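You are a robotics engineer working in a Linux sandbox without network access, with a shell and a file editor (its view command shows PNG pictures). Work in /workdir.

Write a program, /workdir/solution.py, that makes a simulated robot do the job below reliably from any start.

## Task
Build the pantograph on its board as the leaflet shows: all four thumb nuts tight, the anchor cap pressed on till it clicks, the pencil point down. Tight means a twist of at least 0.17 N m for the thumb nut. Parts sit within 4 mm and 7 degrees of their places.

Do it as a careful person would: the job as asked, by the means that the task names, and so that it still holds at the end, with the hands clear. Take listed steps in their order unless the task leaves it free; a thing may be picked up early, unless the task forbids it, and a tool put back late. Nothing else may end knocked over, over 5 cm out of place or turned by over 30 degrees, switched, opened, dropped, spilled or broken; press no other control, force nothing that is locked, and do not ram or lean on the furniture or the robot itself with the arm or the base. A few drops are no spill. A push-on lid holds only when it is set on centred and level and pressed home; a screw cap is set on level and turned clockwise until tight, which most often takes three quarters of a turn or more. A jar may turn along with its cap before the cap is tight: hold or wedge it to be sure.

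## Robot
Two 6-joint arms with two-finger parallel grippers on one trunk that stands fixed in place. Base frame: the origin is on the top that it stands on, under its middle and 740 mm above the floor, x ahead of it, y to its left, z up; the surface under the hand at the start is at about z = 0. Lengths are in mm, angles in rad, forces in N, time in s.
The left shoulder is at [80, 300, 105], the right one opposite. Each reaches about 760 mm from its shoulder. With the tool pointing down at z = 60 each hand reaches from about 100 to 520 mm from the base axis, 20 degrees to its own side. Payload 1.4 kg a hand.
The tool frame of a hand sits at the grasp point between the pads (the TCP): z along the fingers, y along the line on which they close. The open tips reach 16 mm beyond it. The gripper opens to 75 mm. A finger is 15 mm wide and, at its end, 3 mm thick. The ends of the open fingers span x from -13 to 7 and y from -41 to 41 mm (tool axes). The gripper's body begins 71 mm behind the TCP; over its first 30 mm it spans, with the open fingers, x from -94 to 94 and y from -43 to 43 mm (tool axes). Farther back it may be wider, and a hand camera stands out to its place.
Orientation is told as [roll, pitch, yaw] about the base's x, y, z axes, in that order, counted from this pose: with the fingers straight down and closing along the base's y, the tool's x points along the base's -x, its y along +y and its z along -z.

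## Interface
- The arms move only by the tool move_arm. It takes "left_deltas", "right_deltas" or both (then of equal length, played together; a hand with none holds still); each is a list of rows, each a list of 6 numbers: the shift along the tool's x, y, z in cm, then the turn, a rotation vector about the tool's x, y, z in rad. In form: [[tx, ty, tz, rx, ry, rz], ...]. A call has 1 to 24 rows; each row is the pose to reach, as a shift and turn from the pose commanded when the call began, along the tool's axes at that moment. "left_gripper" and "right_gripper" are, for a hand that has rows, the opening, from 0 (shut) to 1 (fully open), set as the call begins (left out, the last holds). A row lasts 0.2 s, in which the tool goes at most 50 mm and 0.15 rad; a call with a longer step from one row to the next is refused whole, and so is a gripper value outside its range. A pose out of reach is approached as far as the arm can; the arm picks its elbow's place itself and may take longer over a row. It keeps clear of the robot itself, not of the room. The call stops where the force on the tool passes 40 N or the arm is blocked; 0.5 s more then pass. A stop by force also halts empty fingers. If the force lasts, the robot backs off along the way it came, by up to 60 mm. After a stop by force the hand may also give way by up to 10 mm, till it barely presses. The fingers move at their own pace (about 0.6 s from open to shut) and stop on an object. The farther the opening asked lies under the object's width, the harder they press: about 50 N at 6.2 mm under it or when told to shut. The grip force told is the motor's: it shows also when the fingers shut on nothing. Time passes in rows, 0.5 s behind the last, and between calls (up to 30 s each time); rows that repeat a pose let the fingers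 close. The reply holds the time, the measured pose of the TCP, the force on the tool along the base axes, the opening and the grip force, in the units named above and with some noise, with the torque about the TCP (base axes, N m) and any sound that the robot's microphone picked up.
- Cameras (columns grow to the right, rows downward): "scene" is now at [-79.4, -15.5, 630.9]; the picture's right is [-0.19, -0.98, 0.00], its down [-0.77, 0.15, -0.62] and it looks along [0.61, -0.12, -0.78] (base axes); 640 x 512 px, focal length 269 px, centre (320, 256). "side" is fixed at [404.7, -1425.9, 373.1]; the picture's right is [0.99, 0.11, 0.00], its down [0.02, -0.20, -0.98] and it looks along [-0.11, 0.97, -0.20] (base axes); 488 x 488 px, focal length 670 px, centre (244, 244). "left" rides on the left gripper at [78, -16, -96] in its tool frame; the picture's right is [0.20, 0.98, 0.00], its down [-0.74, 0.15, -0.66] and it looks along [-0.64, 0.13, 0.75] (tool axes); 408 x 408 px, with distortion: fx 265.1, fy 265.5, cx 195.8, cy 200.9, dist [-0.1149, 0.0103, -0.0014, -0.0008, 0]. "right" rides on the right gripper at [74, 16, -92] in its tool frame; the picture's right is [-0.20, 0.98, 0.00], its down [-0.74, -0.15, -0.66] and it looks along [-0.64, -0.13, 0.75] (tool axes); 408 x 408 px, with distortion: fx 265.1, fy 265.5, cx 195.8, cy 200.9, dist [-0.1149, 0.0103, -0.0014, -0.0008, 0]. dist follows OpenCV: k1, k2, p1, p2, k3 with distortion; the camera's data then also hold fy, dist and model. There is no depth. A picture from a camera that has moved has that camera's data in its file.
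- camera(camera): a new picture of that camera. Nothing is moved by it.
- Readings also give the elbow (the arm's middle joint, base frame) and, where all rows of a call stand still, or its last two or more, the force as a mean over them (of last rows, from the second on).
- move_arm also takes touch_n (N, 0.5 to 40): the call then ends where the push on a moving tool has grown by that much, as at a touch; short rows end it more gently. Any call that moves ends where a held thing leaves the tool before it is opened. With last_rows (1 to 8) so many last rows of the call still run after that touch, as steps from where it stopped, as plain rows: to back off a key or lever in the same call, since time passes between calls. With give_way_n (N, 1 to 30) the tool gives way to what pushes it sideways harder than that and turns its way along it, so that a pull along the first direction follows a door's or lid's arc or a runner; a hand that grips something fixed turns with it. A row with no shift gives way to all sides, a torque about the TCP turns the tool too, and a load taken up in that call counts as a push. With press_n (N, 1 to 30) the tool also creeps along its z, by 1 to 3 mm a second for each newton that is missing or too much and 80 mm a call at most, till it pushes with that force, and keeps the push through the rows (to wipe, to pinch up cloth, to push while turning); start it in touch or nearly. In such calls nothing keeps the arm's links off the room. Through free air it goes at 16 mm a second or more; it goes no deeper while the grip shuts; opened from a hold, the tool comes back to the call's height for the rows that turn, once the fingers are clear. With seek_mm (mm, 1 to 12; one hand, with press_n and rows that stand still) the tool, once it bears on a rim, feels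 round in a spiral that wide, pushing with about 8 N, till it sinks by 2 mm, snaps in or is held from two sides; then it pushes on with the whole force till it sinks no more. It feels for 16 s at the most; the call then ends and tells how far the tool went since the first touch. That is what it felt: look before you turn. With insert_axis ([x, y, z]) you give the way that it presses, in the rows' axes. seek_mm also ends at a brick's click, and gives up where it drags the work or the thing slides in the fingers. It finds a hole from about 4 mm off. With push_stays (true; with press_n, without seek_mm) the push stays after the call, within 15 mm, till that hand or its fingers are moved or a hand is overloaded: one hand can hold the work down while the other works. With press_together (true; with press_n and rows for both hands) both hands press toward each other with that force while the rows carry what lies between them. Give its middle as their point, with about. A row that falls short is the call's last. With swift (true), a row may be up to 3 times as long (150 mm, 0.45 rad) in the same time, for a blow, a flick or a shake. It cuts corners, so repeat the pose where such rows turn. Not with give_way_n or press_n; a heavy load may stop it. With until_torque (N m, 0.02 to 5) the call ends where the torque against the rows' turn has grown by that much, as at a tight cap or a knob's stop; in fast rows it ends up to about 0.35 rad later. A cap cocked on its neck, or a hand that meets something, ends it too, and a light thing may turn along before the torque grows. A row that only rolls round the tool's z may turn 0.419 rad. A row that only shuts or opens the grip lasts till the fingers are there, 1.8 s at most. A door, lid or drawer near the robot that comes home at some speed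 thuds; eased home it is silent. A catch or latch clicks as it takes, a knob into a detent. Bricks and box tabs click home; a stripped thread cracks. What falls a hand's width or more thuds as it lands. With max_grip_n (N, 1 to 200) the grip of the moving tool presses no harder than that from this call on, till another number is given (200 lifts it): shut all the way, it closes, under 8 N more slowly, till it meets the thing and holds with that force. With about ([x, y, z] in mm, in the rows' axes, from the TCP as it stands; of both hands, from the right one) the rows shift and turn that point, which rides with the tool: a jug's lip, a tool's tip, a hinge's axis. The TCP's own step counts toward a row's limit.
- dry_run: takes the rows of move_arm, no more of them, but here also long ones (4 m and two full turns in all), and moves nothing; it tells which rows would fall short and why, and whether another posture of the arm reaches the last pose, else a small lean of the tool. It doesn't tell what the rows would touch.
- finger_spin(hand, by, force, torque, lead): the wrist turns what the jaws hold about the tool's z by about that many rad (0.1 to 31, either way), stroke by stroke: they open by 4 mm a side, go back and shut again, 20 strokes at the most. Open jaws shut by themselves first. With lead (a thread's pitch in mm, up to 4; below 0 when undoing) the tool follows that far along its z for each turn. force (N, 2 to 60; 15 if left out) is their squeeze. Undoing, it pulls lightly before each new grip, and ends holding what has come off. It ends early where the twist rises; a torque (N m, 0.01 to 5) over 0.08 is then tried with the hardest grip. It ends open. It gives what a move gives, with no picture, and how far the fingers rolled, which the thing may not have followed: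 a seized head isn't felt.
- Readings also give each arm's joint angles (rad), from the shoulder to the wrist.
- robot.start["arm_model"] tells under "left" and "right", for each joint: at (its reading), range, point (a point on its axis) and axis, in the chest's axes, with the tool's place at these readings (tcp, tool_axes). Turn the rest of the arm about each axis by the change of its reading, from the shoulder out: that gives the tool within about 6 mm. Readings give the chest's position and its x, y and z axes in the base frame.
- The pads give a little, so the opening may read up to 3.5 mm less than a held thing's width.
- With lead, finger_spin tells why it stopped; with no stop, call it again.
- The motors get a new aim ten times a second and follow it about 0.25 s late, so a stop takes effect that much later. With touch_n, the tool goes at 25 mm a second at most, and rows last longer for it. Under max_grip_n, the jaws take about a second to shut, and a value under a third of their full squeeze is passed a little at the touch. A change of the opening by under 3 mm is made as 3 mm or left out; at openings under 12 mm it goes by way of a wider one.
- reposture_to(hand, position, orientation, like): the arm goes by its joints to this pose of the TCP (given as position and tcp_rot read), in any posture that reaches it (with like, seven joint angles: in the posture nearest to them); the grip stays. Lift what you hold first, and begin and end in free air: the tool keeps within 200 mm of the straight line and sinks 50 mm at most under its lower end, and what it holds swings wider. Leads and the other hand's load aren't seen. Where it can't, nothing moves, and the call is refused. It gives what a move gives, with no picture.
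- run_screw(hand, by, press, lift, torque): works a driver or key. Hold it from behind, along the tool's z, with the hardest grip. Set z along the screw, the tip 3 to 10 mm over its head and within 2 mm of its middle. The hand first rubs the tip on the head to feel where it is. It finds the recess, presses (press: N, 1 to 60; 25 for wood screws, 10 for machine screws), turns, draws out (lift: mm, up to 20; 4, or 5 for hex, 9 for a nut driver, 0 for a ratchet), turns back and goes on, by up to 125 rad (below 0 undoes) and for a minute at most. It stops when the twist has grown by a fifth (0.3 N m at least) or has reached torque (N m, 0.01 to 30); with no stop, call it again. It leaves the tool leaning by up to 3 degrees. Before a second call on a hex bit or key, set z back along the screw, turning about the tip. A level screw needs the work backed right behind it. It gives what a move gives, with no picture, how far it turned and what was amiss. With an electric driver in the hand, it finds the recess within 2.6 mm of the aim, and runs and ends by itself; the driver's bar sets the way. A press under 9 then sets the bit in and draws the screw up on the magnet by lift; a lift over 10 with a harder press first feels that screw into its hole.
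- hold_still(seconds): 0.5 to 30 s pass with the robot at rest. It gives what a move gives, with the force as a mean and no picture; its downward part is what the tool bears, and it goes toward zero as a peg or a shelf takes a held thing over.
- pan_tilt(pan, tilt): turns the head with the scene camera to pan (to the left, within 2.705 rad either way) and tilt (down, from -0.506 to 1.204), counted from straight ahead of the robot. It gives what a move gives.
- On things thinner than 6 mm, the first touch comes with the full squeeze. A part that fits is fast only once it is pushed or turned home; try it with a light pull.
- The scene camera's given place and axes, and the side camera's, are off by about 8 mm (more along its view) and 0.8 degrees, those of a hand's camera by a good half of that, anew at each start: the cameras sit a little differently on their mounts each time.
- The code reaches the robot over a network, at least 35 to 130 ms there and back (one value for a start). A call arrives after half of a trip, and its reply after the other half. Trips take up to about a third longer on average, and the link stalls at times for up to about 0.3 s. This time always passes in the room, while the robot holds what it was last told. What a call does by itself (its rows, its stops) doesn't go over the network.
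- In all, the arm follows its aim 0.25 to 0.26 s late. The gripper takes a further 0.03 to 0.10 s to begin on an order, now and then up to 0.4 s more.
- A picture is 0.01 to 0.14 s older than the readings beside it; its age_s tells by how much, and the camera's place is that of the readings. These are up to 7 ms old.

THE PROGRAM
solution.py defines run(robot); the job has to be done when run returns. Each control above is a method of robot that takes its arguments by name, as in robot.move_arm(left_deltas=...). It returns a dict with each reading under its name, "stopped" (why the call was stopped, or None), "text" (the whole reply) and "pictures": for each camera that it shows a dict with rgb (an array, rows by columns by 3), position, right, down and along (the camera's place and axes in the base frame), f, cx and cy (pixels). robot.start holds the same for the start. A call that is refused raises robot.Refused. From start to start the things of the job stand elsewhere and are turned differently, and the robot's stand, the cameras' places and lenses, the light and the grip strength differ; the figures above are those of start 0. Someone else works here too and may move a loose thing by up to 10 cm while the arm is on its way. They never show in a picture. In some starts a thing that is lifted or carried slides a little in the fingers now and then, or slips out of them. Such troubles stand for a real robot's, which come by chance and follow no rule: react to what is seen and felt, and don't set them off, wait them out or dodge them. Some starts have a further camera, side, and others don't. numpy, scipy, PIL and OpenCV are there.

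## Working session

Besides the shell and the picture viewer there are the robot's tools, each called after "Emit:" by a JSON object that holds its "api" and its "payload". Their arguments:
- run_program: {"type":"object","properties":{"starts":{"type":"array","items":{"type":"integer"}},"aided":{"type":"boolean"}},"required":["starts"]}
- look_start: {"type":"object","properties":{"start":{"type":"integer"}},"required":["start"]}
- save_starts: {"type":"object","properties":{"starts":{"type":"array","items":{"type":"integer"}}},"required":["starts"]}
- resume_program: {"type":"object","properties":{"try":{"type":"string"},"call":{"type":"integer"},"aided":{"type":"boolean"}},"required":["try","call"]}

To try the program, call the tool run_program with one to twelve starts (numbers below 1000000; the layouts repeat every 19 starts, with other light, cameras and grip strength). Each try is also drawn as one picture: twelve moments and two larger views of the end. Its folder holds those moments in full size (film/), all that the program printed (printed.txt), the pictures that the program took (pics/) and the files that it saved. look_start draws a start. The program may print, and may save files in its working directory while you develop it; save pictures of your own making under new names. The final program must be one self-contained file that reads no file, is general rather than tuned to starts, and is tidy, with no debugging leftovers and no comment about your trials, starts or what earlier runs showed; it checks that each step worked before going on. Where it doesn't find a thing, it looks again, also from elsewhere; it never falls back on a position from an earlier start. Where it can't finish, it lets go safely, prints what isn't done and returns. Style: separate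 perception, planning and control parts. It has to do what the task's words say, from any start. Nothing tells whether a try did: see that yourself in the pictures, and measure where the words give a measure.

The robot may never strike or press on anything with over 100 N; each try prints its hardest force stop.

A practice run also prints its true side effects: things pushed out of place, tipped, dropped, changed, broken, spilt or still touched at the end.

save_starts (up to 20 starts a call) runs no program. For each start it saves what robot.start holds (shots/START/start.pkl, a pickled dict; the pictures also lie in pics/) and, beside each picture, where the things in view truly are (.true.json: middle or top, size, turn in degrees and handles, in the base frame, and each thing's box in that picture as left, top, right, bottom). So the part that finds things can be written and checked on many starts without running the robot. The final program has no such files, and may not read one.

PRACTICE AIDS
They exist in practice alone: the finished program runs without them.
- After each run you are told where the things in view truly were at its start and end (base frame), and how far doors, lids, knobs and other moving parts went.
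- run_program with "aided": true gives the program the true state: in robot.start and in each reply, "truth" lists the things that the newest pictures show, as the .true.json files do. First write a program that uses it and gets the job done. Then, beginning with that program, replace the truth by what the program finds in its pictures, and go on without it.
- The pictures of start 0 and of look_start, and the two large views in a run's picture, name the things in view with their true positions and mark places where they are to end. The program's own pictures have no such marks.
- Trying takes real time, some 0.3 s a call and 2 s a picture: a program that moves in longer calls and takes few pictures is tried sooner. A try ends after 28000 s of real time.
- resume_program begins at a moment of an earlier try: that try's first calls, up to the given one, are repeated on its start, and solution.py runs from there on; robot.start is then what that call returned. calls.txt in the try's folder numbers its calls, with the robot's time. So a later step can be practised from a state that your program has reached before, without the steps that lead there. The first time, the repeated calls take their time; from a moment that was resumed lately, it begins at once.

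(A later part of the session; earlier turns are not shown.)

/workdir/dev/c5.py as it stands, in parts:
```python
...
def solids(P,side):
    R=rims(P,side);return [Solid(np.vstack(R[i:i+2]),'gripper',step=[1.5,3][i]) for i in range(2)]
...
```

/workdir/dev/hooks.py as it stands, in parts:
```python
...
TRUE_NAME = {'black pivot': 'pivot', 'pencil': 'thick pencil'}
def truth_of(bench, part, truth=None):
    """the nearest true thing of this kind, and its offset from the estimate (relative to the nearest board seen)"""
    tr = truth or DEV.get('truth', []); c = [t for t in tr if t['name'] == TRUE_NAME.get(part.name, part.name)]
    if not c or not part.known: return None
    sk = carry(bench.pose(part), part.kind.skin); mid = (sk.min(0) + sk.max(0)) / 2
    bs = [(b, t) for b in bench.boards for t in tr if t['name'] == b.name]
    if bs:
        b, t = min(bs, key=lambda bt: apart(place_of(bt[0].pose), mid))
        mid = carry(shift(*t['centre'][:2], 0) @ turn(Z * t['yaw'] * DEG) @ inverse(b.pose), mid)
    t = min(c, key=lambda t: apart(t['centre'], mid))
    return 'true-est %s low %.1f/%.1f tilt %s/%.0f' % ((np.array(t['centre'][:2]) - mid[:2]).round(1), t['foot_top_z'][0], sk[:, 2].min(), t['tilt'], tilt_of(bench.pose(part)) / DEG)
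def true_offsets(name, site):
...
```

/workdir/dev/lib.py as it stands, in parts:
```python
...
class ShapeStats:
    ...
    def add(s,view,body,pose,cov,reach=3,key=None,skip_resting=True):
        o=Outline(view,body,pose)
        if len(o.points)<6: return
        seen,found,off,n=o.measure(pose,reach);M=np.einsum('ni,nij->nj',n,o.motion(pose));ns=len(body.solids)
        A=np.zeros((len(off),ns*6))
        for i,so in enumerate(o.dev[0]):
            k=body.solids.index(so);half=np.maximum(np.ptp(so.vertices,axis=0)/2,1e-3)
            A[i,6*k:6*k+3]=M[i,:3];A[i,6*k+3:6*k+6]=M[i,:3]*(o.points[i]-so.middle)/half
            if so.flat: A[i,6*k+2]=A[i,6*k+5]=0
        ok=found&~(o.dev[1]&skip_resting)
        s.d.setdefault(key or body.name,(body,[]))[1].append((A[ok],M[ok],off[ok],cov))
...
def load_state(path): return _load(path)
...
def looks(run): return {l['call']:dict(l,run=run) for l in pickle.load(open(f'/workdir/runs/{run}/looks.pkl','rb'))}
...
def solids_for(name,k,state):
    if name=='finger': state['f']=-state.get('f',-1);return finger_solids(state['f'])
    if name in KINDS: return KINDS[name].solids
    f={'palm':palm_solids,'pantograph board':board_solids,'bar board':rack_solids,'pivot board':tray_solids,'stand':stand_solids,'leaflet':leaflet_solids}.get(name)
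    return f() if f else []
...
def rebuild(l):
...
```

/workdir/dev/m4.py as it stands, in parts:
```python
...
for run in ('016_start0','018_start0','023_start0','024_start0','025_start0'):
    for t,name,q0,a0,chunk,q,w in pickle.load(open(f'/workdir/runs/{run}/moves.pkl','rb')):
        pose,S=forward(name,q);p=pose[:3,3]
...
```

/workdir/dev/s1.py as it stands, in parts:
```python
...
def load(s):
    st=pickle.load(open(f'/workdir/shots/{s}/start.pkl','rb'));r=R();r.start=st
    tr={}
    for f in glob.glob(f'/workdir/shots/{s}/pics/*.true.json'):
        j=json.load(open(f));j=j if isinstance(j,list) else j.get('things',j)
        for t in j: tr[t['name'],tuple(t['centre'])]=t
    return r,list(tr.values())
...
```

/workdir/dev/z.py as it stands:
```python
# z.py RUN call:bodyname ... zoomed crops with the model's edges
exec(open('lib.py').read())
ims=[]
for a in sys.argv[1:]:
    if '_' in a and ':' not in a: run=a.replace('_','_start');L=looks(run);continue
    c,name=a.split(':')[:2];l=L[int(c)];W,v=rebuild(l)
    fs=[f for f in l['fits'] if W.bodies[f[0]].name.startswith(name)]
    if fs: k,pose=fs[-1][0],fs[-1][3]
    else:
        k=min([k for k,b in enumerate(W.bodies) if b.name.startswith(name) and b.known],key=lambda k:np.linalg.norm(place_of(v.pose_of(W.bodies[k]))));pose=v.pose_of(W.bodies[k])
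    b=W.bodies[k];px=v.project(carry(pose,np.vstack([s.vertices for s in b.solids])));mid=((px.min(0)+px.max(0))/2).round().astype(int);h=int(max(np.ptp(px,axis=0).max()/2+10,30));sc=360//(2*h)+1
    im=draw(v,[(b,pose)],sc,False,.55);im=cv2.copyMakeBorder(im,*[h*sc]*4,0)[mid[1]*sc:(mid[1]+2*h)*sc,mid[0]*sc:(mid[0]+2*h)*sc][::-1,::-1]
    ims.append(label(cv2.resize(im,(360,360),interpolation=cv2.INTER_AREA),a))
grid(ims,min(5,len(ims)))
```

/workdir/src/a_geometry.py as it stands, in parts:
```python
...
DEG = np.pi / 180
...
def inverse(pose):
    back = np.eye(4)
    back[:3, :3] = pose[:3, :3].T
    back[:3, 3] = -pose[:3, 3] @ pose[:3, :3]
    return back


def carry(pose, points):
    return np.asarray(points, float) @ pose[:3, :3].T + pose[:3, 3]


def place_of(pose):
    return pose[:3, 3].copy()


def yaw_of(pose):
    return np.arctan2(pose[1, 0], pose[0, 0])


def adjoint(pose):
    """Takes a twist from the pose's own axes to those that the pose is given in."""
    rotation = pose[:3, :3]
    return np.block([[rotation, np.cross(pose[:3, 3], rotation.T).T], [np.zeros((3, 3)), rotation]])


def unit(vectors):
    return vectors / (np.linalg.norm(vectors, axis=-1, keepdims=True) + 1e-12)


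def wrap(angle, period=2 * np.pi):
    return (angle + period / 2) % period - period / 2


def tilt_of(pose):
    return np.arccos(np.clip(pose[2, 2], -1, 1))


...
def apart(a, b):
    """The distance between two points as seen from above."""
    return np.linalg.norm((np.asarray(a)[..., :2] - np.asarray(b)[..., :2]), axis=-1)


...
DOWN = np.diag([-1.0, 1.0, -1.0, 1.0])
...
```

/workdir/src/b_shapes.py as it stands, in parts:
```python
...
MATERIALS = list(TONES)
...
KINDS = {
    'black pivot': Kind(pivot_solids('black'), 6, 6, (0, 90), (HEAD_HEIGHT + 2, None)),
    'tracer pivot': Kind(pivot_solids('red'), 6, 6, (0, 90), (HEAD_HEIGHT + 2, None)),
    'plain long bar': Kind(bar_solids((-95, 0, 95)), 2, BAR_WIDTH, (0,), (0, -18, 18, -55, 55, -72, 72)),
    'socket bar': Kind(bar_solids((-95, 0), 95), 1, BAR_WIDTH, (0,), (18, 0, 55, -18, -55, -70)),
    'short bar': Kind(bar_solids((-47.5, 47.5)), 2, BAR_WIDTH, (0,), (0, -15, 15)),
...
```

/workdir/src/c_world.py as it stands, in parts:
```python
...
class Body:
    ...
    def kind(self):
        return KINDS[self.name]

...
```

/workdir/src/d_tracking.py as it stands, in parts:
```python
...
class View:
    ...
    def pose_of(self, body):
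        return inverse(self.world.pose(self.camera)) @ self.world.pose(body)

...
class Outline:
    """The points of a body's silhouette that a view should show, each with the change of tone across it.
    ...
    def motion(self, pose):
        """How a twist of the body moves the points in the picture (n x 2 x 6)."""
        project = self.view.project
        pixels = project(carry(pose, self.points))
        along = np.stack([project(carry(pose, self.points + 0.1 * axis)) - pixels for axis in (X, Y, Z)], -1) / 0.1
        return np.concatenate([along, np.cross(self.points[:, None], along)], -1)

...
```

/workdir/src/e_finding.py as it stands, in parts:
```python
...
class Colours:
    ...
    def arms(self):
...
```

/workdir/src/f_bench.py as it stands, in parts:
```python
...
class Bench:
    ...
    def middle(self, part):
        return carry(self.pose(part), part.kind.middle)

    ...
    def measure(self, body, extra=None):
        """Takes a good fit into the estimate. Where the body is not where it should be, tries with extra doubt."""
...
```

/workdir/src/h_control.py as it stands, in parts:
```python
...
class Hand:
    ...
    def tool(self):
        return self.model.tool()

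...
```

View /workdir/tmp/s.png

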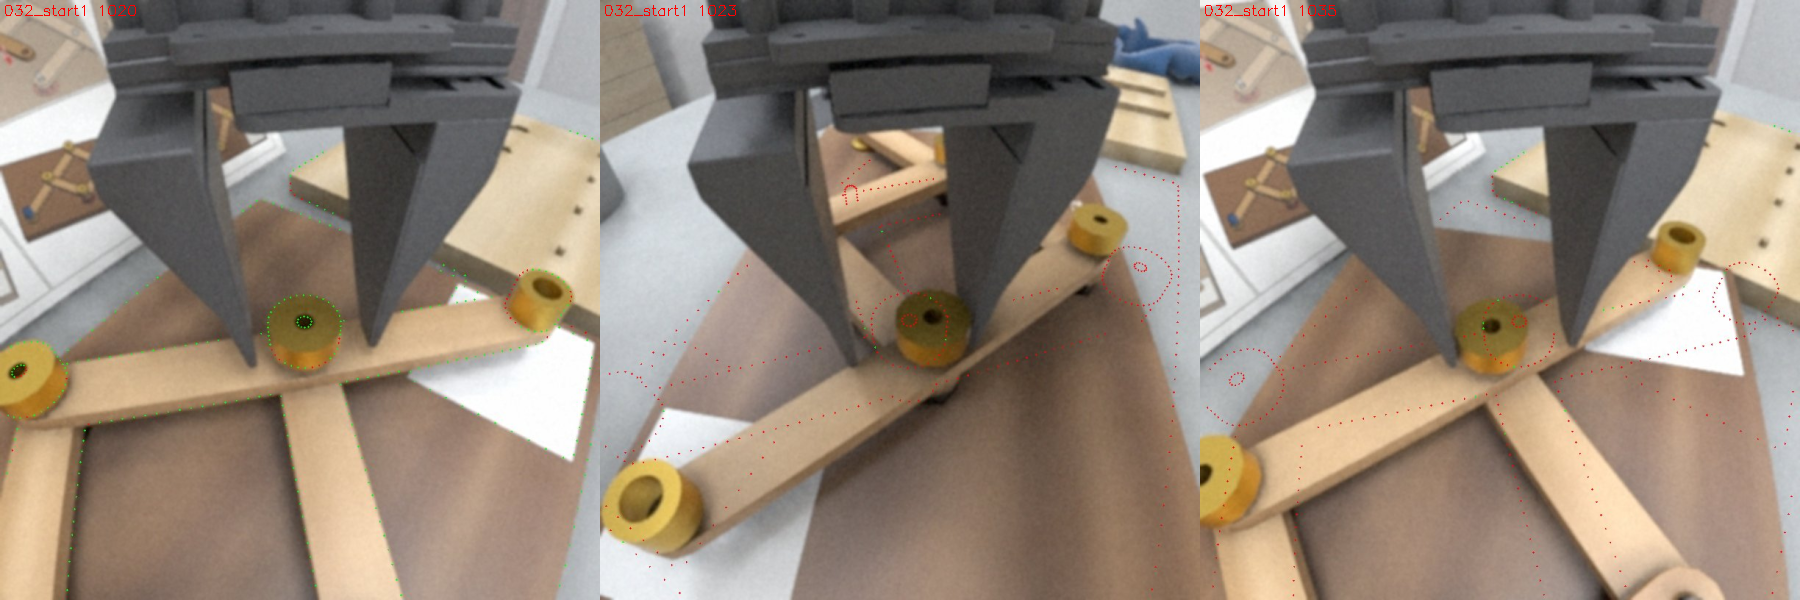

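```bash
cd /workdir/dev; cat > n6.py <<'E'
exec(open('lib.py').read())
run=sys.argv[1].replace('_','_start');t0,t1=map(float,sys.argv[2:4]);st=sys.argv[4]
b=load_state(f'/workdir/runs/{run}/state{st}.pkl');M=pickle.load(open(f'/workdir/runs/{run}/moves.pkl','rb'))
for t,h,q0,aim0,chunk,q1,F in M:
    if t0<=t<=t1:
        m=b.world.arms[h];T=m.tool(q1);A=m.tool(chunk[-1]);
        print('%.1f'%t,len(chunk),'tip',carry(T,(0,0,16)).round(1),'tilt %.1f'%(tilt_of(T@DOWN)/DEG),'aim-q',((chunk[-1]-q1)*1e3).round(),'q6 %.2f'%q1[5])
E
python n6.py 032_1 1866 1906 936
```

```text
1866.2 14 tip [317.8  15.   51.2] tilt 0.7 aim-q [ -8. -13.  17. -17.  26. -16.] q6 -1.40
1867.2 2 tip [315.5  15.7  50.7] tilt 0.6 aim-q [-2.  2. -6.  2. -7.  0.] q6 -1.40
1872.4 21 tip [316.8  12.   52.4] tilt 0.5 aim-q [  1.  29. -28.  13.  -7.  35.] q6 0.11
1877.2 21 tip [315.3  13.6  47. ] tilt 0.8 aim-q [-3. -7. -7.  1. -1. 12.] q6 1.38
1879.1 4 tip [316.3  15.7  46.9] tilt 0.4 aim-q [-1. -8. -3.  5. -4.  4.] q6 1.41
1880.3 3 tip [317.4  15.3  49.6] tilt 0.3 aim-q [  0.   5.   3.  -5.   5. -14.] q6 1.42
1881.6 3 tip [317.3  15.   50.5] tilt 0.3 aim-q [ 0.  4. -2.  1.  1.  6.] q6 1.41
1882.8 2 tip [317.5  14.9  50.4] tilt 0.2 aim-q [ 1.  4. -2.  2. -0.  5.] q6 1.42
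1883.9 2 tip [317.5  14.9  50.4] tilt 0.2 aim-q [ 1.  4. -2.  2. -0.  5.] q6 1.42
1888.6 14 tip [317.4  14.1  49.7] tilt 1.0 aim-q [ -8.  29. -23.  14.  23. -52.] q6 -0.13
1892.0 14 tip [317.8  14.6  50.4] tilt 0.7 aim-q [ -8. -10.  14. -15.  13. -23.] q6 -1.44
1893.0 2 tip [315.   14.3  48.4] tilt 0.7 aim-q [-4. -2. -5. -2. -2.  2.] q6 -1.44
1897.8 19 tip [316.2  12.2  52. ] tilt 0.5 aim-q [  3.  34. -36.  17.  -7.  38.] q6 0.14
1902.1 18 tip [316.   17.5  45. ] tilt 0.7 aim-q [ -0. -10.  -5.  14. -12.   9.] q6 1.39
1904.1 4 tip [316.   16.9  47.1] tilt 0.6 aim-q [ -0. -10.   1.   5.  -6.   4.] q6 1.40
1905.4 3 tip [317.1  16.9  50.9] tilt 0.4 aim-q [-1.  9.  0. -0.  7. -2.] q6 1.40
```

```bash
cd /workdir/dev; ./lg 032_1 85 160 'look|guesses' 150 | awk '!/line up/ || ++n%4==0' | head -50; echo; ./lg 032_1 668 790 'look|guesses' 190 | awk '!/line up/ || ++n%3==0'
```

```text
 85.7 c38 gripped 4.7 56.0
 85.7 c38 in hand [ 0.22 0.17 -0.74 3.94 -14.93 -4.91]
 87.7 c40 grip check [ 0.03 0.02 -0.11 0.09 -0.2 -0.18] true-est [0.2 0.1] low 16.0/15.8 tilt 1/1
 95.5 c43 grip check [ 0.35 -0.05 -0.35 -10.01 -12.06 -92.62] true-est [-0.6 -0.3] low 55.0/52.8 tilt 1/1
 101.6 c49 sunk [-0.08 0.24 4.77 -7.48 -5.36 -4.56] true-est [-0.4 -0.5] low 18.0/15.8 tilt 1/1
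 105.7 c51 WIGGLED [ 0.02 0.33 4.66 -7.08 -6.74 -6.36] true-est [-0.5 -0.4] low 18.0/15.7 tilt 1/1
 109.0 c53 grip check [ -0.4 -0.05 -0.25 -2.14 1.96 -34.74] true-est [-0.5 -1.2] low 47.0/44.7 tilt 1/0
 112.7 c57 line up [-1.3 -1.32 -1.06 -2.31 0.1 -2.48]
 117.5 c62 sunk [-0.38 0.34 4.41 -7.28 -5.19 2.43] true-est [-0.5 -0.8] low 18.0/15.4 tilt 1/1
 121.5 c64 WIGGLED [-0.39 0.3 4.4 -7.75 -7.67 0.23] true-est [-0.5 -0.8] low 18.0/15.4 tilt 1/1
 124.6 c66 grip check [ -0.26 0.07 -0.15 2.77 0.23 -10.61] true-est [-0.6 -1.3] low 45.0/42.5 tilt 2/1
 128.3 c70 line up [ 0.04 1. 1.61 4.04 -0.92 0.83]
 134.7 c78 sunk [-0.79 0.53 4.2 -2.62 -1.99 0.31] true-est [-0.6 -1.2] low 18.0/15.3 tilt 1/0
 138.8 c80 WIGGLED [-0.77 0.45 4.25 -2.5 -4.43 -2.61] true-est [-0.5 -1.2] low 18.0/15.3 tilt 1/0
 141.9 c82 grip check [-0.25 -0.06 -0.15 -0.37 2.66 1.08] true-est [-1.2 -1.4] low 49.0/46.5 tilt 2/2
 144.2 c84 line up [-0.81 1.1 -1.82 7.67 -2.19 2.19]
 147.7 c88 sunk [ -0.96 0.3 4.04 -10.96 -5.17 1.01] true-est [-0.4 -1.4] low 18.0/15.0 tilt 1/1
 151.8 c90 WIGGLED [-0.89 0.23 4.08 -9.51 -6.6 0.89] true-est [-0.4 -1.3] low 18.0/15.1 tilt 1/1
 154.6 c91 SETBACK the pivot in the left pocket the black pivot does not go in

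 668.3 c394 SEATED short bar [-1.06 -0.12 -0.23 -1.61 2.52 0.09] true-est [-1.2 -1.8] low 37.0/37.0 tilt 0/0
 668.3 c394 CHECKPOINT 394 cpu 67
 668.3 c394 DONE the short bar from the left to the tracer place 0
 668.3 c394 CHECKPOINT 394 cpu 67
 698.3 c402 ADOPTED thumb nut true-est [1.8 3.7] low 18.0/24.0 tilt 0/0
 698.3 c402 PLAN thumb nut cost 7.1 take 1.9 direct 7.1 left final grip [-6. 0. 20.11] lean -30 q [-1.26 0.77 -0.49 -0.85 0.13 0.23] [-0.77 -0.02 0.5 -0.64 0.52 1.35]
 726.0 c409 MOVED thumb nut [-12.42 3.62 -0.58 0.12 -3.29 -41.39]
 734.7 c417 before grip true-est [ 5.8 -7.9] low 18.0/22.0 tilt 0/0
 737.1 c419 gripped 22.0 55.9
 737.1 c419 in hand [-2.05 -1.23 0.14 -4.28 -4.77 1.82]
 739.2 c421 grip check [ 0.31 -0.56 -0.67 -11.26 15.71 15.72] true-est [ 4.6 -8. ] low 31.0/34.4 tilt 2/1
 745.8 c424 grip check [ 0.39 -0.14 -0.24 -5.25 8.53 7.92] true-est [5.1 3. ] low 68.0/70.2 tilt 1/1
 751.2 c428 line up [ 0.34 0.72 -0.25 -2.41 -0.4 -0.18]
 755.5 c433 line up [ 0.04 -0.07 -0.21 -5.22 2.06 -0.15]
 757.6 c436 sunk [ 3.48 0.45 4.91 18.72 -20.95 -0. ] true-est [5.3 3.5] low 49.0/50.2 tilt 1/2
 765.8 c438 twist 165 of 165 0.14 False T [-0.06, 0.04, 0.08] F [-4.4, 1.6, -1.3] 22.0
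 780.1 c446 SETBACK the thumb nut on the left pivot the thumb nut is not in its place
```

```bash
cd /workdir/dev; cat > n7.py <<'E'
exec(open('lib.py').read())
# joint least squares over many pictures: camera pose free per picture; shape errors shared
rows=[];names={}
def col(n): return names.setdefault(n,len(names))
PIC=[]
for run in sys.argv[1:]:
    run,c0,c1,st=run.split(':');L=looks(run.replace('_','_start'));cs=[c for c in L if int(c0)<=c<=int(c1) and L[c]['hand']][::int(st)]
    for c in cs:
        l=L[c];W,v=rebuild(l);B=[b for b in W.bodies if b.name=='pantograph board'][0];PB=v.pose_of(B)
        if np.linalg.norm(place_of(PB))>330: continue
        items=[]
        for k,b in enumerate(W.bodies):
            if not b.known or not (b is B or (b.parent is B and b.name in KINDS and (b.kind.is_bar or b.kind.turns))): continue
            P=v.pose_of(b);o=Outline(v,b,P)
            if len(o.points)<6: continue
            seen,found,off,n=o.measure(P,3);M=np.einsum('ni,nij->nj',n,o.motion(P));MB=M@adjoint(inverse(P)@PB)
            rel=inverse(PB)@P
            for i in np.flatnonzero(found&~o.dev[1]):
                so=o.dev[0][i];j=b.solids.index(so);t={}
                if b is B:
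                    nm=['edge','paper','ring','ring'][j];p=o.points[i]
                    if nm=='edge':
                        if p[2]<9: continue
                        if abs(p[0])>165: t['edge x'+'+-'[int(p[0]<0)]]=M[i,0]
                        else: t['edge y'+'+-'[int(p[1]<0)]]=M[i,1]
                        t['edge z']=M[i,2];t['edge px']=1
                    elif nm=='paper':
                        t['paper x']=M[i,0];t['paper y']=M[i,1];t['paper grow']=M[i,:2]@np.sign(p[:2]-so.middle[:2]);t['paper z']=M[i,2];t['paper px']=1
                    else: t['ring x']=M[i,0];t['ring y']=M[i,1];t['ring grow%d'%j]=M[i,:2]@unit(p[:2]-so.middle[:2])
                    d=off[i]
                else:
                    z0=(29 if rel[2,3]<33 else 37) if b.kind.is_bar else 11
                    d=off[i]+MB[i,2]*(rel[2,3]-z0)
                    key='%s%d '%(run,k);t[key+'x']=M[i,0];t[key+'y']=M[i,1];t[key+'yaw']=M[i,5]/50;t[key+'rx']=M[i,3]/200;t[key+'ry']=M[i,4]/200
                    nm=('bar' if b.kind.is_bar else 'piv')+MATERIALS[so.material];t[nm+' px']=1;t[nm+' z']=M[i,2]
                items.append(({col(a):x for a,x in t.items()},MB[i],d))
        if len(items)>60: PIC.append(items)
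pickle.dump((names,PIC),open('/workdir/tmp/ba.pkl','wb'));print(len(PIC))
E
python n7.py 032_0:200:1264:4 032_3:200:1300:4 032_5:250:1300:4 032_12:200:800:4; cat > n8.py <<'E'
import pickle,numpy as np,sys
np.set_printoptions(precision=2,suppress=True,linewidth=200)
names,PIC=pickle.load(open('/workdir/tmp/ba.pkl','rb'));N=len(names);L=[]
for it in PIC:
    A=np.zeros((len(it),N))
    for i,(t,m,d) in enumerate(it):
        for k,x in t.items(): A[i,k]=x
    L.append((A,np.array([m for t,m,d in it]),np.array([d for t,m,d in it])))
def solve(fixed):
    sig=np.array([1e-3 if n in fixed else .25 if n[0]=='0' else 2 for n in names]);x=np.zeros(N);ps=[np.zeros(6) for _ in L];P=np.diag([1/25]*3+[1/.03**2]*3)
    for sc in(2,1,.7,.5,.5,.5):
        H=np.diag(1/sig**2);g=np.zeros(N);st=[];rs=[]
        for (A,M,off),p in zip(L,ps):
            r=off-A@x-M@p;w=1/(1+(r/sc)**2)/1.0**2;rs.append(r);Hi=np.linalg.inv(M.T@(M*w[:,None])+P);Bm=A.T@(M*w[:,None])
            H+=A.T@(A*w[:,None])-Bm@Hi@Bm.T;g+=A.T@(w*off)-Bm@Hi@(M.T@(w*off));st.append((Hi,w))
        x=np.linalg.solve(H,g);ps=[Hi@(M.T@(w*(off-A@x))) for (A,M,off),(Hi,w) in zip(L,st)]
    s=np.sqrt(np.diag(np.linalg.inv(H)))
    print('mad %.3f'%np.median(np.abs(np.concatenate(rs))),'board shift in camera',np.mean(ps,0)*[1,1,1,1e3,1e3,1e3],np.std(ps,0)*[1,1,1,1e3,1e3,1e3]);print('; '.join('%s %.2f(%.2f)'%(n,x[k],s[k]) for n,k in sorted(names.items()) if n[0]!='0' and n not in fixed))
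solve(['paper z','paper x','paper y','paper grow','ring x'])
solve(['paper z','edge z','paper grow','barbeech z','barhole z','barbrass z','pivblack z','pivsteel z','pivred z'])
E
python n8.py
```

```text
169
mad 0.152 board shift in camera [ 0.08  0.06  0.12  0.18 -0.12 -0.38] [0.35 0.24 0.3  2.46 2.05 2.05]
barbeech px 0.05(0.01); barbeech z -1.96(0.04); barbrass px -0.51(0.08); barbrass z -1.47(0.14); barhole px 1.13(0.07); barhole z -1.89(0.08); edge px 0.04(0.10); edge x+ -0.04(0.08); edge x- -0.09(0.10); edge y+ -0.05(0.09); edge y- -0.06(0.06); edge z -0.24(0.08); paper px -0.04(0.03); pivblack px 0.10(0.13); pivblack z -2.03(0.27); pivred px 0.17(0.11); pivred z -1.65(0.28); pivsteel px -0.00(0.04); pivsteel z -2.30(0.07); ring grow2 -0.02(0.02); ring grow3 0.06(0.02); ring y -0.11(0.04)
mad 0.193 board shift in camera [-0.    0.18 -1.96 -2.78 -0.53  0.17] [0.54 0.48 0.43 3.46 3.16 2.65]
barbeech px 0.09(0.01); barbrass px -0.38(0.07); barhole px 1.21(0.06); edge px 1.49(0.07); edge x+ -0.09(0.11); edge x- -0.18(0.12); edge y+ 0.07(0.10); edge y- 0.03(0.08); paper px 0.42(0.04); paper x 0.90(0.09); paper y -0.46(0.07); pivblack px -0.09(0.11); pivred px 0.17(0.11); pivsteel px -0.17(0.03); ring grow2 -0.16(0.03); ring grow3 -0.11(0.03); ring x -0.30(0.06); ring y -0.49(0.06)
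```

```bash
cd /workdir/dev
cat > n9.py <<'E'
exec(open('lib.py').read())
run=sys.argv[1].replace('_','_start');L=looks(run)
for c,l in L.items():
    if not int(sys.argv[2])<=c<=int(sys.argv[3]) or not l['held']: continue
    n,P,_=l['bodies'][l['held']];B=[p for m,p,_ in l['bodies'] if m=='pantograph board'][0];tb=[t for t in l['truth'] if t['name']=='pantograph board']
    ts=[t for t in l['truth'] if t['name']==TRUE_NAME.get(n,n)]
    if not ts: continue
    t=min(ts,key=lambda t:apart(t['centre'],place_of(P)))
    print(c,'true',t['centre'],t['foot_top_z'][0],'yaw',t['yaw'],'tilt',t['tilt'],'rel yaw true %s est %.1f'%(tb and wrap(t['yaw']-tb[0]['yaw'],60),wrap(yaw_of(inverse(B)@P)/DEG,60)),' '.join('q%.2f/%.0f'%(f[4]/(f[5]+1),f[5]) for f in l['fits'] if f[0]==l['held']))
E
python n9.py 032_1 30 92 | awk 'NR%2==1'; ./lg 032_1 55 86 'found|line' 200; python z.py 032_1 36:black 43:black 49:black 53:black 88:black
```

```text
40 true [447.0, -206.0, 37.0] 16.0 yaw 113.0 tilt 1 rel yaw true 18.0 est -23.2 q0.43/22 q0.43/22 q0.38/31
45 true [307.0, 144.0, 45.0] 23.0 yaw 141.0 tilt 1 rel yaw true -14.0 est -0.3 
49 true [307.0, 145.0, 39.0] 18.0 yaw 141.0 tilt 1 rel yaw true -14.0 est -0.3 
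53 true [306.0, 143.0, 68.0] 47.0 yaw 141.0 tilt 1 rel yaw true -14.0 est -2.4 q0.60/26 q0.60/26 q0.62/30
57 true [308.0, 146.0, 47.0] 25.0 yaw 143.0 tilt 2 rel yaw true -12.0 est 0.2 
62 true [307.0, 145.0, 39.0] 18.0 yaw 144.0 tilt 1 rel yaw true -11.0 est 0.1 
66 true [306.0, 144.0, 66.0] 45.0 yaw 144.0 tilt 2 rel yaw true -11.0 est -0.5 q0.62/28 q0.62/28 q0.64/31
70 true [306.0, 143.0, 44.0] 23.0 yaw 144.0 tilt 1 rel yaw true -11.0 est -0.0 
74 true [306.0, 144.0, 44.0] 23.0 yaw 144.0 tilt 1 rel yaw true -11.0 est 0.0 
78 true [307.0, 145.0, 39.0] 18.0 yaw 144.0 tilt 1 rel yaw true -11.0 est 0.0 
82 true [306.0, 145.0, 70.0] 49.0 yaw 144.0 tilt 2 rel yaw true -11.0 est -0.1 q0.60/29 q0.60/29 q0.60/31
86 true [307.0, 145.0, 46.0] 25.0 yaw 144.0 tilt 1 rel yaw true -11.0 est 0.1 
90 true [307.0, 145.0, 39.0] 18.0 yaw 144.0 tilt 1 rel yaw true -11.0 est 0.1 
 67.9 c25 look 25 r: finger 78 q0.87 d0.1/1; finger 74 q0.91 d0.0/1; pivot_board 31 q0.83 d1.5/5
 67.9 c25 guesses 12 False 0.82 S0 z-1 [((0.92), 0.79), ((0.55), 0.52)] | 0.81 S0 z-1 [((0.91), 0.79), ((0.55), 0.52)] | 0.81 S0 z-1 [((0.91), 0.8), ((0.55), 0.52)] | 0.77 S90 z0 [((0.85), 0.92), ((0.
 67.9 c25 ADOPTED black pivot true-est [1.7 0.1] low 0.0/0.0 tilt 0/0
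 67.9 c25 PLAN black pivot cost 3.5 take 1.1 direct 3.5 right final grip [ 2.16 1.25 37. ] lean 10 q [ 0.04 0.57 -0.08 -0.46 0.21 -1.37] [ 0.91 0.87 -0.64 -0.3 0.21 -1.85]
 74.1 c28 look 28 r: black_pivot 28 q0.56 d1.4/366; finger 61 q0.98 d0.1/3; finger 70 q0.64 d0.1/1; pivot_board 20 q0.73 d0.0/1; !black_pivot 36 q0.43 d0.7/81; !black_pivot 36 q0.43 d0.7/81; !black_pi
 76.6 c30 look 30 r: finger 61 q0.98 d0.1/2; !finger 73 q0.46 d0.1/1; pivot_board 15 q0.81 d0.6/1; !black_pivot 35 q0.38 d0.9/63; !black_pivot 35 q0.38 d0.9/63; !black_pivot 23 q0.12 d7.1/33
 80.5 c33 look 33 r: !black_pivot 16 q0.21 d1.7/28; !black_pivot 17 q0.22 d1.9/26; !black_pivot 19 q0.09 d5.8/23
 83.2 c36 look 36 r: !black_pivot 14 q0.16 d1.8/8
 83.2 c36 before grip true-est [ 1.6 -0. ] low 0.0/0.0 tilt 0/0
 85.7 c38 gripped 4.7 56.0
 85.7 c38 in hand [ 0.22 0.17 -0.74 3.94 -14.93 -4.91]
```

View /workdir/tmp/s.png

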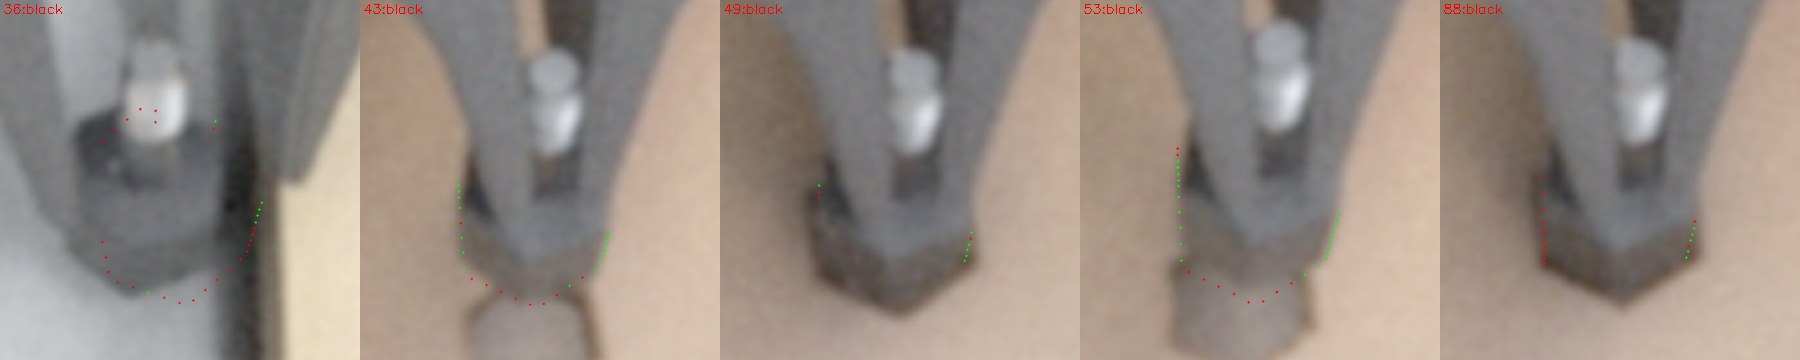

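```bash
cd /workdir/dev; ./lg 032_1 670 746 'line|CHECK' 330 | sed 's/finger [0-9]* q[0-9.]* d[0-9./]*; //g'; python z.py 032_1 398:thumb 402:thumb 409:thumb 417:thumb 424:thumb
```

```text
 690.8 c400 look 400 r: pivot_board 70 q0.95 d0.1/1; board 36 q0.90 d0.9/1
 690.8 c400 guesses 12 False 0.88 S0 z18 [((0.74), 0.89)] | 0.87 S0 z24 [((0.7), 0.92)] | 0.86 u16 z19 [((0.83), 0.9)] | 0.86 u15 z19 [((0.81), 0.9)]
 698.3 c402 look 402 r: pivot_board 32 q0.97 d0.5/1
 698.3 c402 guesses 12 False 0.88 S0 z20 [((0.7), 0.92), ((0.74), 0.92)] | 0.88 S0 z18 [((0.74), 0.89), ((0.74), 0.9)] | 0.85 S180 z21 [((0.69), 0.84), ((0.74), 0.88)] | 0.84 u8 z16 [((0.83), 0.9), ((0.72), 0.89)]
 698.3 c402 ADOPTED thumb nut true-est [1.8 3.7] low 18.0/24.0 tilt 0/0
 698.3 c402 PLAN thumb nut cost 7.1 take 1.9 direct 7.1 left final grip [-6. 0. 20.11] lean -30 q [-1.26 0.77 -0.49 -0.85 0.13 0.23] [-0.77 -0.02 0.5 -0.64 0.52 1.35]
 726.0 c409 MOVED thumb nut [-12.42 3.62 -0.58 0.12 -3.29 -41.39]
 726.0 c409 look 409 l: thumb_nut 52 q0.75 d2.5/149; pivot_board 60 q0.84 d2.1/5; !thumb_nut 51 q0.06 d0.1/0; !thumb_nut 51 q0.06 d0.1/0; thumb_nut 52 q0.75 d12.9/41; thumb_nut 52 q0.75 d0.4/16
 728.4 c411 look 411 l: pivot_board 58 q0.83 d0.4/1; thumb_nut 53 q0.70 d1.4/2
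 732.0 c414 look 414 l: pivot_board 49 q0.95 d0.6/1; thumb_nut 54 q0.67 d2.0/24; thumb_nut 54 q0.67 d2.0/24; thumb_nut 53 q0.61 d1.6/54
 734.7 c417 look 417 l: pivot_board 49 q0.94 d1.6/3; thumb_nut 54 q0.69 d1.6/4
 734.7 c417 before grip true-est [ 5.8 -7.9] low 18.0/22.0 tilt 0/0
 737.1 c419 gripped 22.0 55.9
 737.1 c419 in hand [-2.05 -1.23 0.14 -4.28 -4.77 1.82]
 739.2 c421 look 421 l: pivot_board 55 q0.95 d0.7/2; thumb_nut 31 q0.88 d1.3/25
 739.2 c421 grip check [ 0.31 -0.56 -0.67 -11.26 15.71 15.72] true-est [ 4.6 -8. ] low 31.0/34.4 tilt 2/1
 745.8 c424 look 424 l: board 31 q0.97 d1.2/4; bar_board 54 q0.97 d1.0/2; plain_long_bar 89 q0.95 d0.6/5; socket_bar 29 q0.66 d0.6/6; short_bar 36 q0.78 d1.5/14; thumb_nut 32 q0.64 d0.6/14; thumb_nut 32 q0.64 d0.6/14; thumb_nut 33 q0.65 d1.8/34
 745.8 c424 grip check [ 0.39 -0.14 -0.24 -5.25 8.53 7.92] true-est [5.1 3. ] low 68.0/70.2 tilt 1/1Traceback (most recent call last):
  File "/workdir/dev/z.py", line 6, in <module>
    c,name=a.split(':')[:2];l=L[int(c)];W,v=rebuild(l)
                              ~^^^^^^^^
KeyError: 398
```

View /workdir/tmp/s.png

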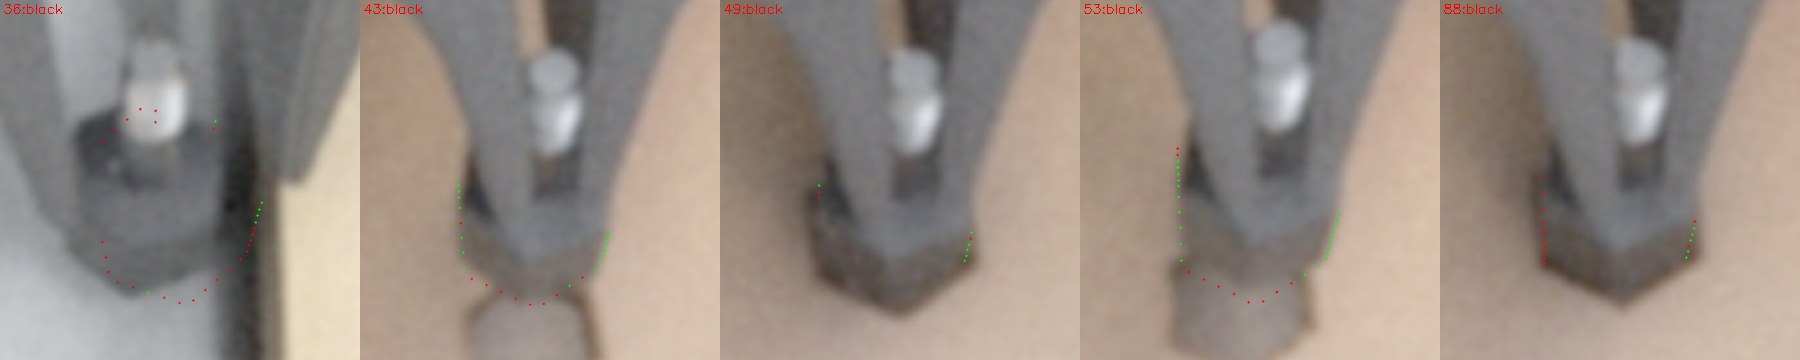

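```bash
cd /workdir/dev; ./lg 032_17 639 1010 'look|guesses|CHECK|found' 200 | awk '!/line up/ || ++n%3==0' | head -64
```

```text
 660.3 c418 ADOPTED thumb nut true-est [ 0.2 -0.6] low 18.0/18.1 tilt 0/0
 660.3 c418 PLAN thumb nut cost 5.8 take 1.1 direct 5.8 right final grip [-3.71 0. 20.23] lean -18 q [ 0.04 0.1 0.49 -0.89 0.01 0.09] [ 0.8 0.79 -0.63 -0.38 0.21 0.76]
 673.8 c429 before grip true-est [ 0.2 -0.5] low 18.0/17.8 tilt 0/0
 676.1 c431 gripped 22.4 50.4
 676.1 c431 in hand [ 0.02 0.65 -0.73 11.91 5.97 -1.33]
 678.0 c433 grip check [-0.64 -0.02 0.18 -1.35 -7.91 3.75] true-est [ 0.8 -0.6] low 32.0/32.3 tilt 1/1
 684.3 c436 grip check [-0.56 -0.03 0.25 -3.71 6.93 10.01] true-est [-0.1 2. ] low 72.0/71.9 tilt 1/1
 689.9 c440 line up [-0.28 1.17 7.01 -1.62 -3.51 -0.09]
 694.2 c444 line up [-0.06 0.92 7.04 2. -4.74 -0.09]
 698.6 c448 line up [ 0.13 1.01 7.17 -1.8 -3.54 -0.1 ]
 702.9 c452 line up [ 0.64 0.13 7.58 -4.8 2.49 -0.1 ]
 707.0 c456 line up [ 0.77 0.33 7.42 -6.07 0.28 -0.1 ]
 711.1 c460 line up [ 0.51 0.99 6.93 -8.25 2.41 -0.09]
 715.2 c464 line up [ 0.76 0.93 5.81 -6.07 1.8 -0.05]
 719.4 c468 line up [ 0.78 0.77 5.05 -12.52 6.08 -0.03]
 723.3 c472 line up [ 1.14 0.69 4.37 -6.62 2.59 -0.01]
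 727.2 c476 line up [ 0.94 1.04 3.3 -5.64 0.78 0.02]
 731.2 c480 line up [ 1.62 0.76 2.38 -7.72 2.77 0.04]
 735.1 c484 SETBACK the thumb nut on the left pivot the thumb nut could not be lined up
 741.3 c487 grip check [-0. -0. 0.42 0.19 9.43 -0.01] true-est [1. 0.8] low 39.0/39.5 tilt 3/4
 756.6 c495 set down true-est [2.3 0.7] low 39.0/34.7 tilt 3/4
 768.6 c501 ADOPTED thumb nut true-est [ 0.5 -0.1] low -5.0/0.0 tilt 87/90
 768.6 c501 PLAN thumb nut cost 16.0 take 3.6 direct inf right relay grip [ 8.9 0. 17.66] lean 54 q [ 1.09 -0.29 0.99 -1.26 0.28 0.44] [ 0.85 0.39 0.49 -0.41 0.43 -0.71]
 787.9 c513 before grip true-est [1. 3.3] low -5.0/0.5 tilt 87/90
 790.4 c515 gripped 22.4 50.0
 790.4 c515 in hand [ -0.34 -1.05 0.77 -14.47 1.28 -4.32]
 792.7 c517 grip check [ 0.13 0.2 -0.35 16.6 -5. 11.53] true-est [1.6 2.1] low 12.0/17.3 tilt 86/89
 801.2 c521 grip check [-0.02 0.2 -0.19 10.57 -8.06 7.2 ] true-est [ 3. -0.6] low 34.0/39.9 tilt 20/17
 816.2 c529 set down true-est [ 1.8 -2. ] low 30.0/35.9 tilt 31/14
 831.2 c535 ADOPTED thumb nut true-est [ 0.4 -0.8] low -2.0/6.0 tilt 86/90
 831.2 c535 PLAN thumb nut cost 24.9 take 2.9 direct inf left relay grip [-9.53 0. -1.43] lean -120 q [-1.43 0.54 -0.05 -0.74 -0.48 -1.04] [-1.24 0.02 0.69 -1.19 -0.18 -0.32]
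 881.5 c555 before grip true-est [-0.6 -3.8] low -5.0/6.0 tilt 89/90
 884.0 c557 gripped 0.0 37.5
 885.3 c558 SETBACK the thumb nut on the left pivot the grip has missed
 919.2 c569 ADOPTED thumb nut true-est [ 0.1 -0.3] low 18.0/18.0 tilt 0/0
 919.2 c569 PLAN thumb nut cost 7.3 take 2.7 direct 7.3 right final grip [-3.71 0. 20.23] lean -18 q [ 0.19 0.19 0.39 -0.78 0.21 0.8 ] [ 0.81 0.78 -0.62 -0.38 0.21 0.76]
 934.6 c582 before grip true-est [-0.1 -0.5] low 18.0/17.5 tilt 0/0
 936.9 c584 gripped 22.4 49.5
 936.9 c584 in hand [-1.14 0.03 -0.11 2.08 10.73 -4.27]
 938.9 c586 grip check [ -0.87 -0.1 0.36 -8.91 -34.88 23.55] true-est [0.1 0.1] low 31.0/31.5 tilt 2/2
 944.1 c589 grip check [-0.66 0.04 -0.04 1.75 16.6 -3.41] true-est [-0.3 1.4] low 72.0/72.1 tilt 3/1
 946.7 c591 line up [ 1.69 2.36 10.58 3.68 -8.23 -0.18]
 951.6 c595 line up [ 1.59 2.51 9.61 4.4 -6.36 -0.14]
 955.9 c599 line up [ 0.67 1.28 8.21 -3.94 -6.09 -0.13]
 960.3 c603 line up [ 3.63 3.74 2.62 17.05 -20.52 0.05]
 964.8 c607 line up [-0.19 1.17 4.49 -6.21 4.8 -0.02]
 969.1 c611 line up [ 1.98 1.23 1.98 7.07 -9.57 0.06]
 973.0 c615 line up [ 1.06 1.22 2.84 -2.56 2.04 0.03]
 977.1 c620 line up [ 2.33 2.26 1.63 6.07 -8.19 0.07]
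 981.2 c624 line up [ 0.29 -0.93 0.75 -16.8 7.78 0.09]
 984.3 c628 sunk [-4.88 -0.67 -1.18 -1.39 10.25 0. ] true-est [0.1 0.6] low 45.0/44.4 tilt 3/1
 988.8 c629 twist 75 of 75 0.14 False T [0.01, 0.04, 0.05] F [-4.7, -7.1, -2.5] 22.4
1001.7 c637 SETBACK the thumb nut on the left pivot the thumb nut is not in its place
```

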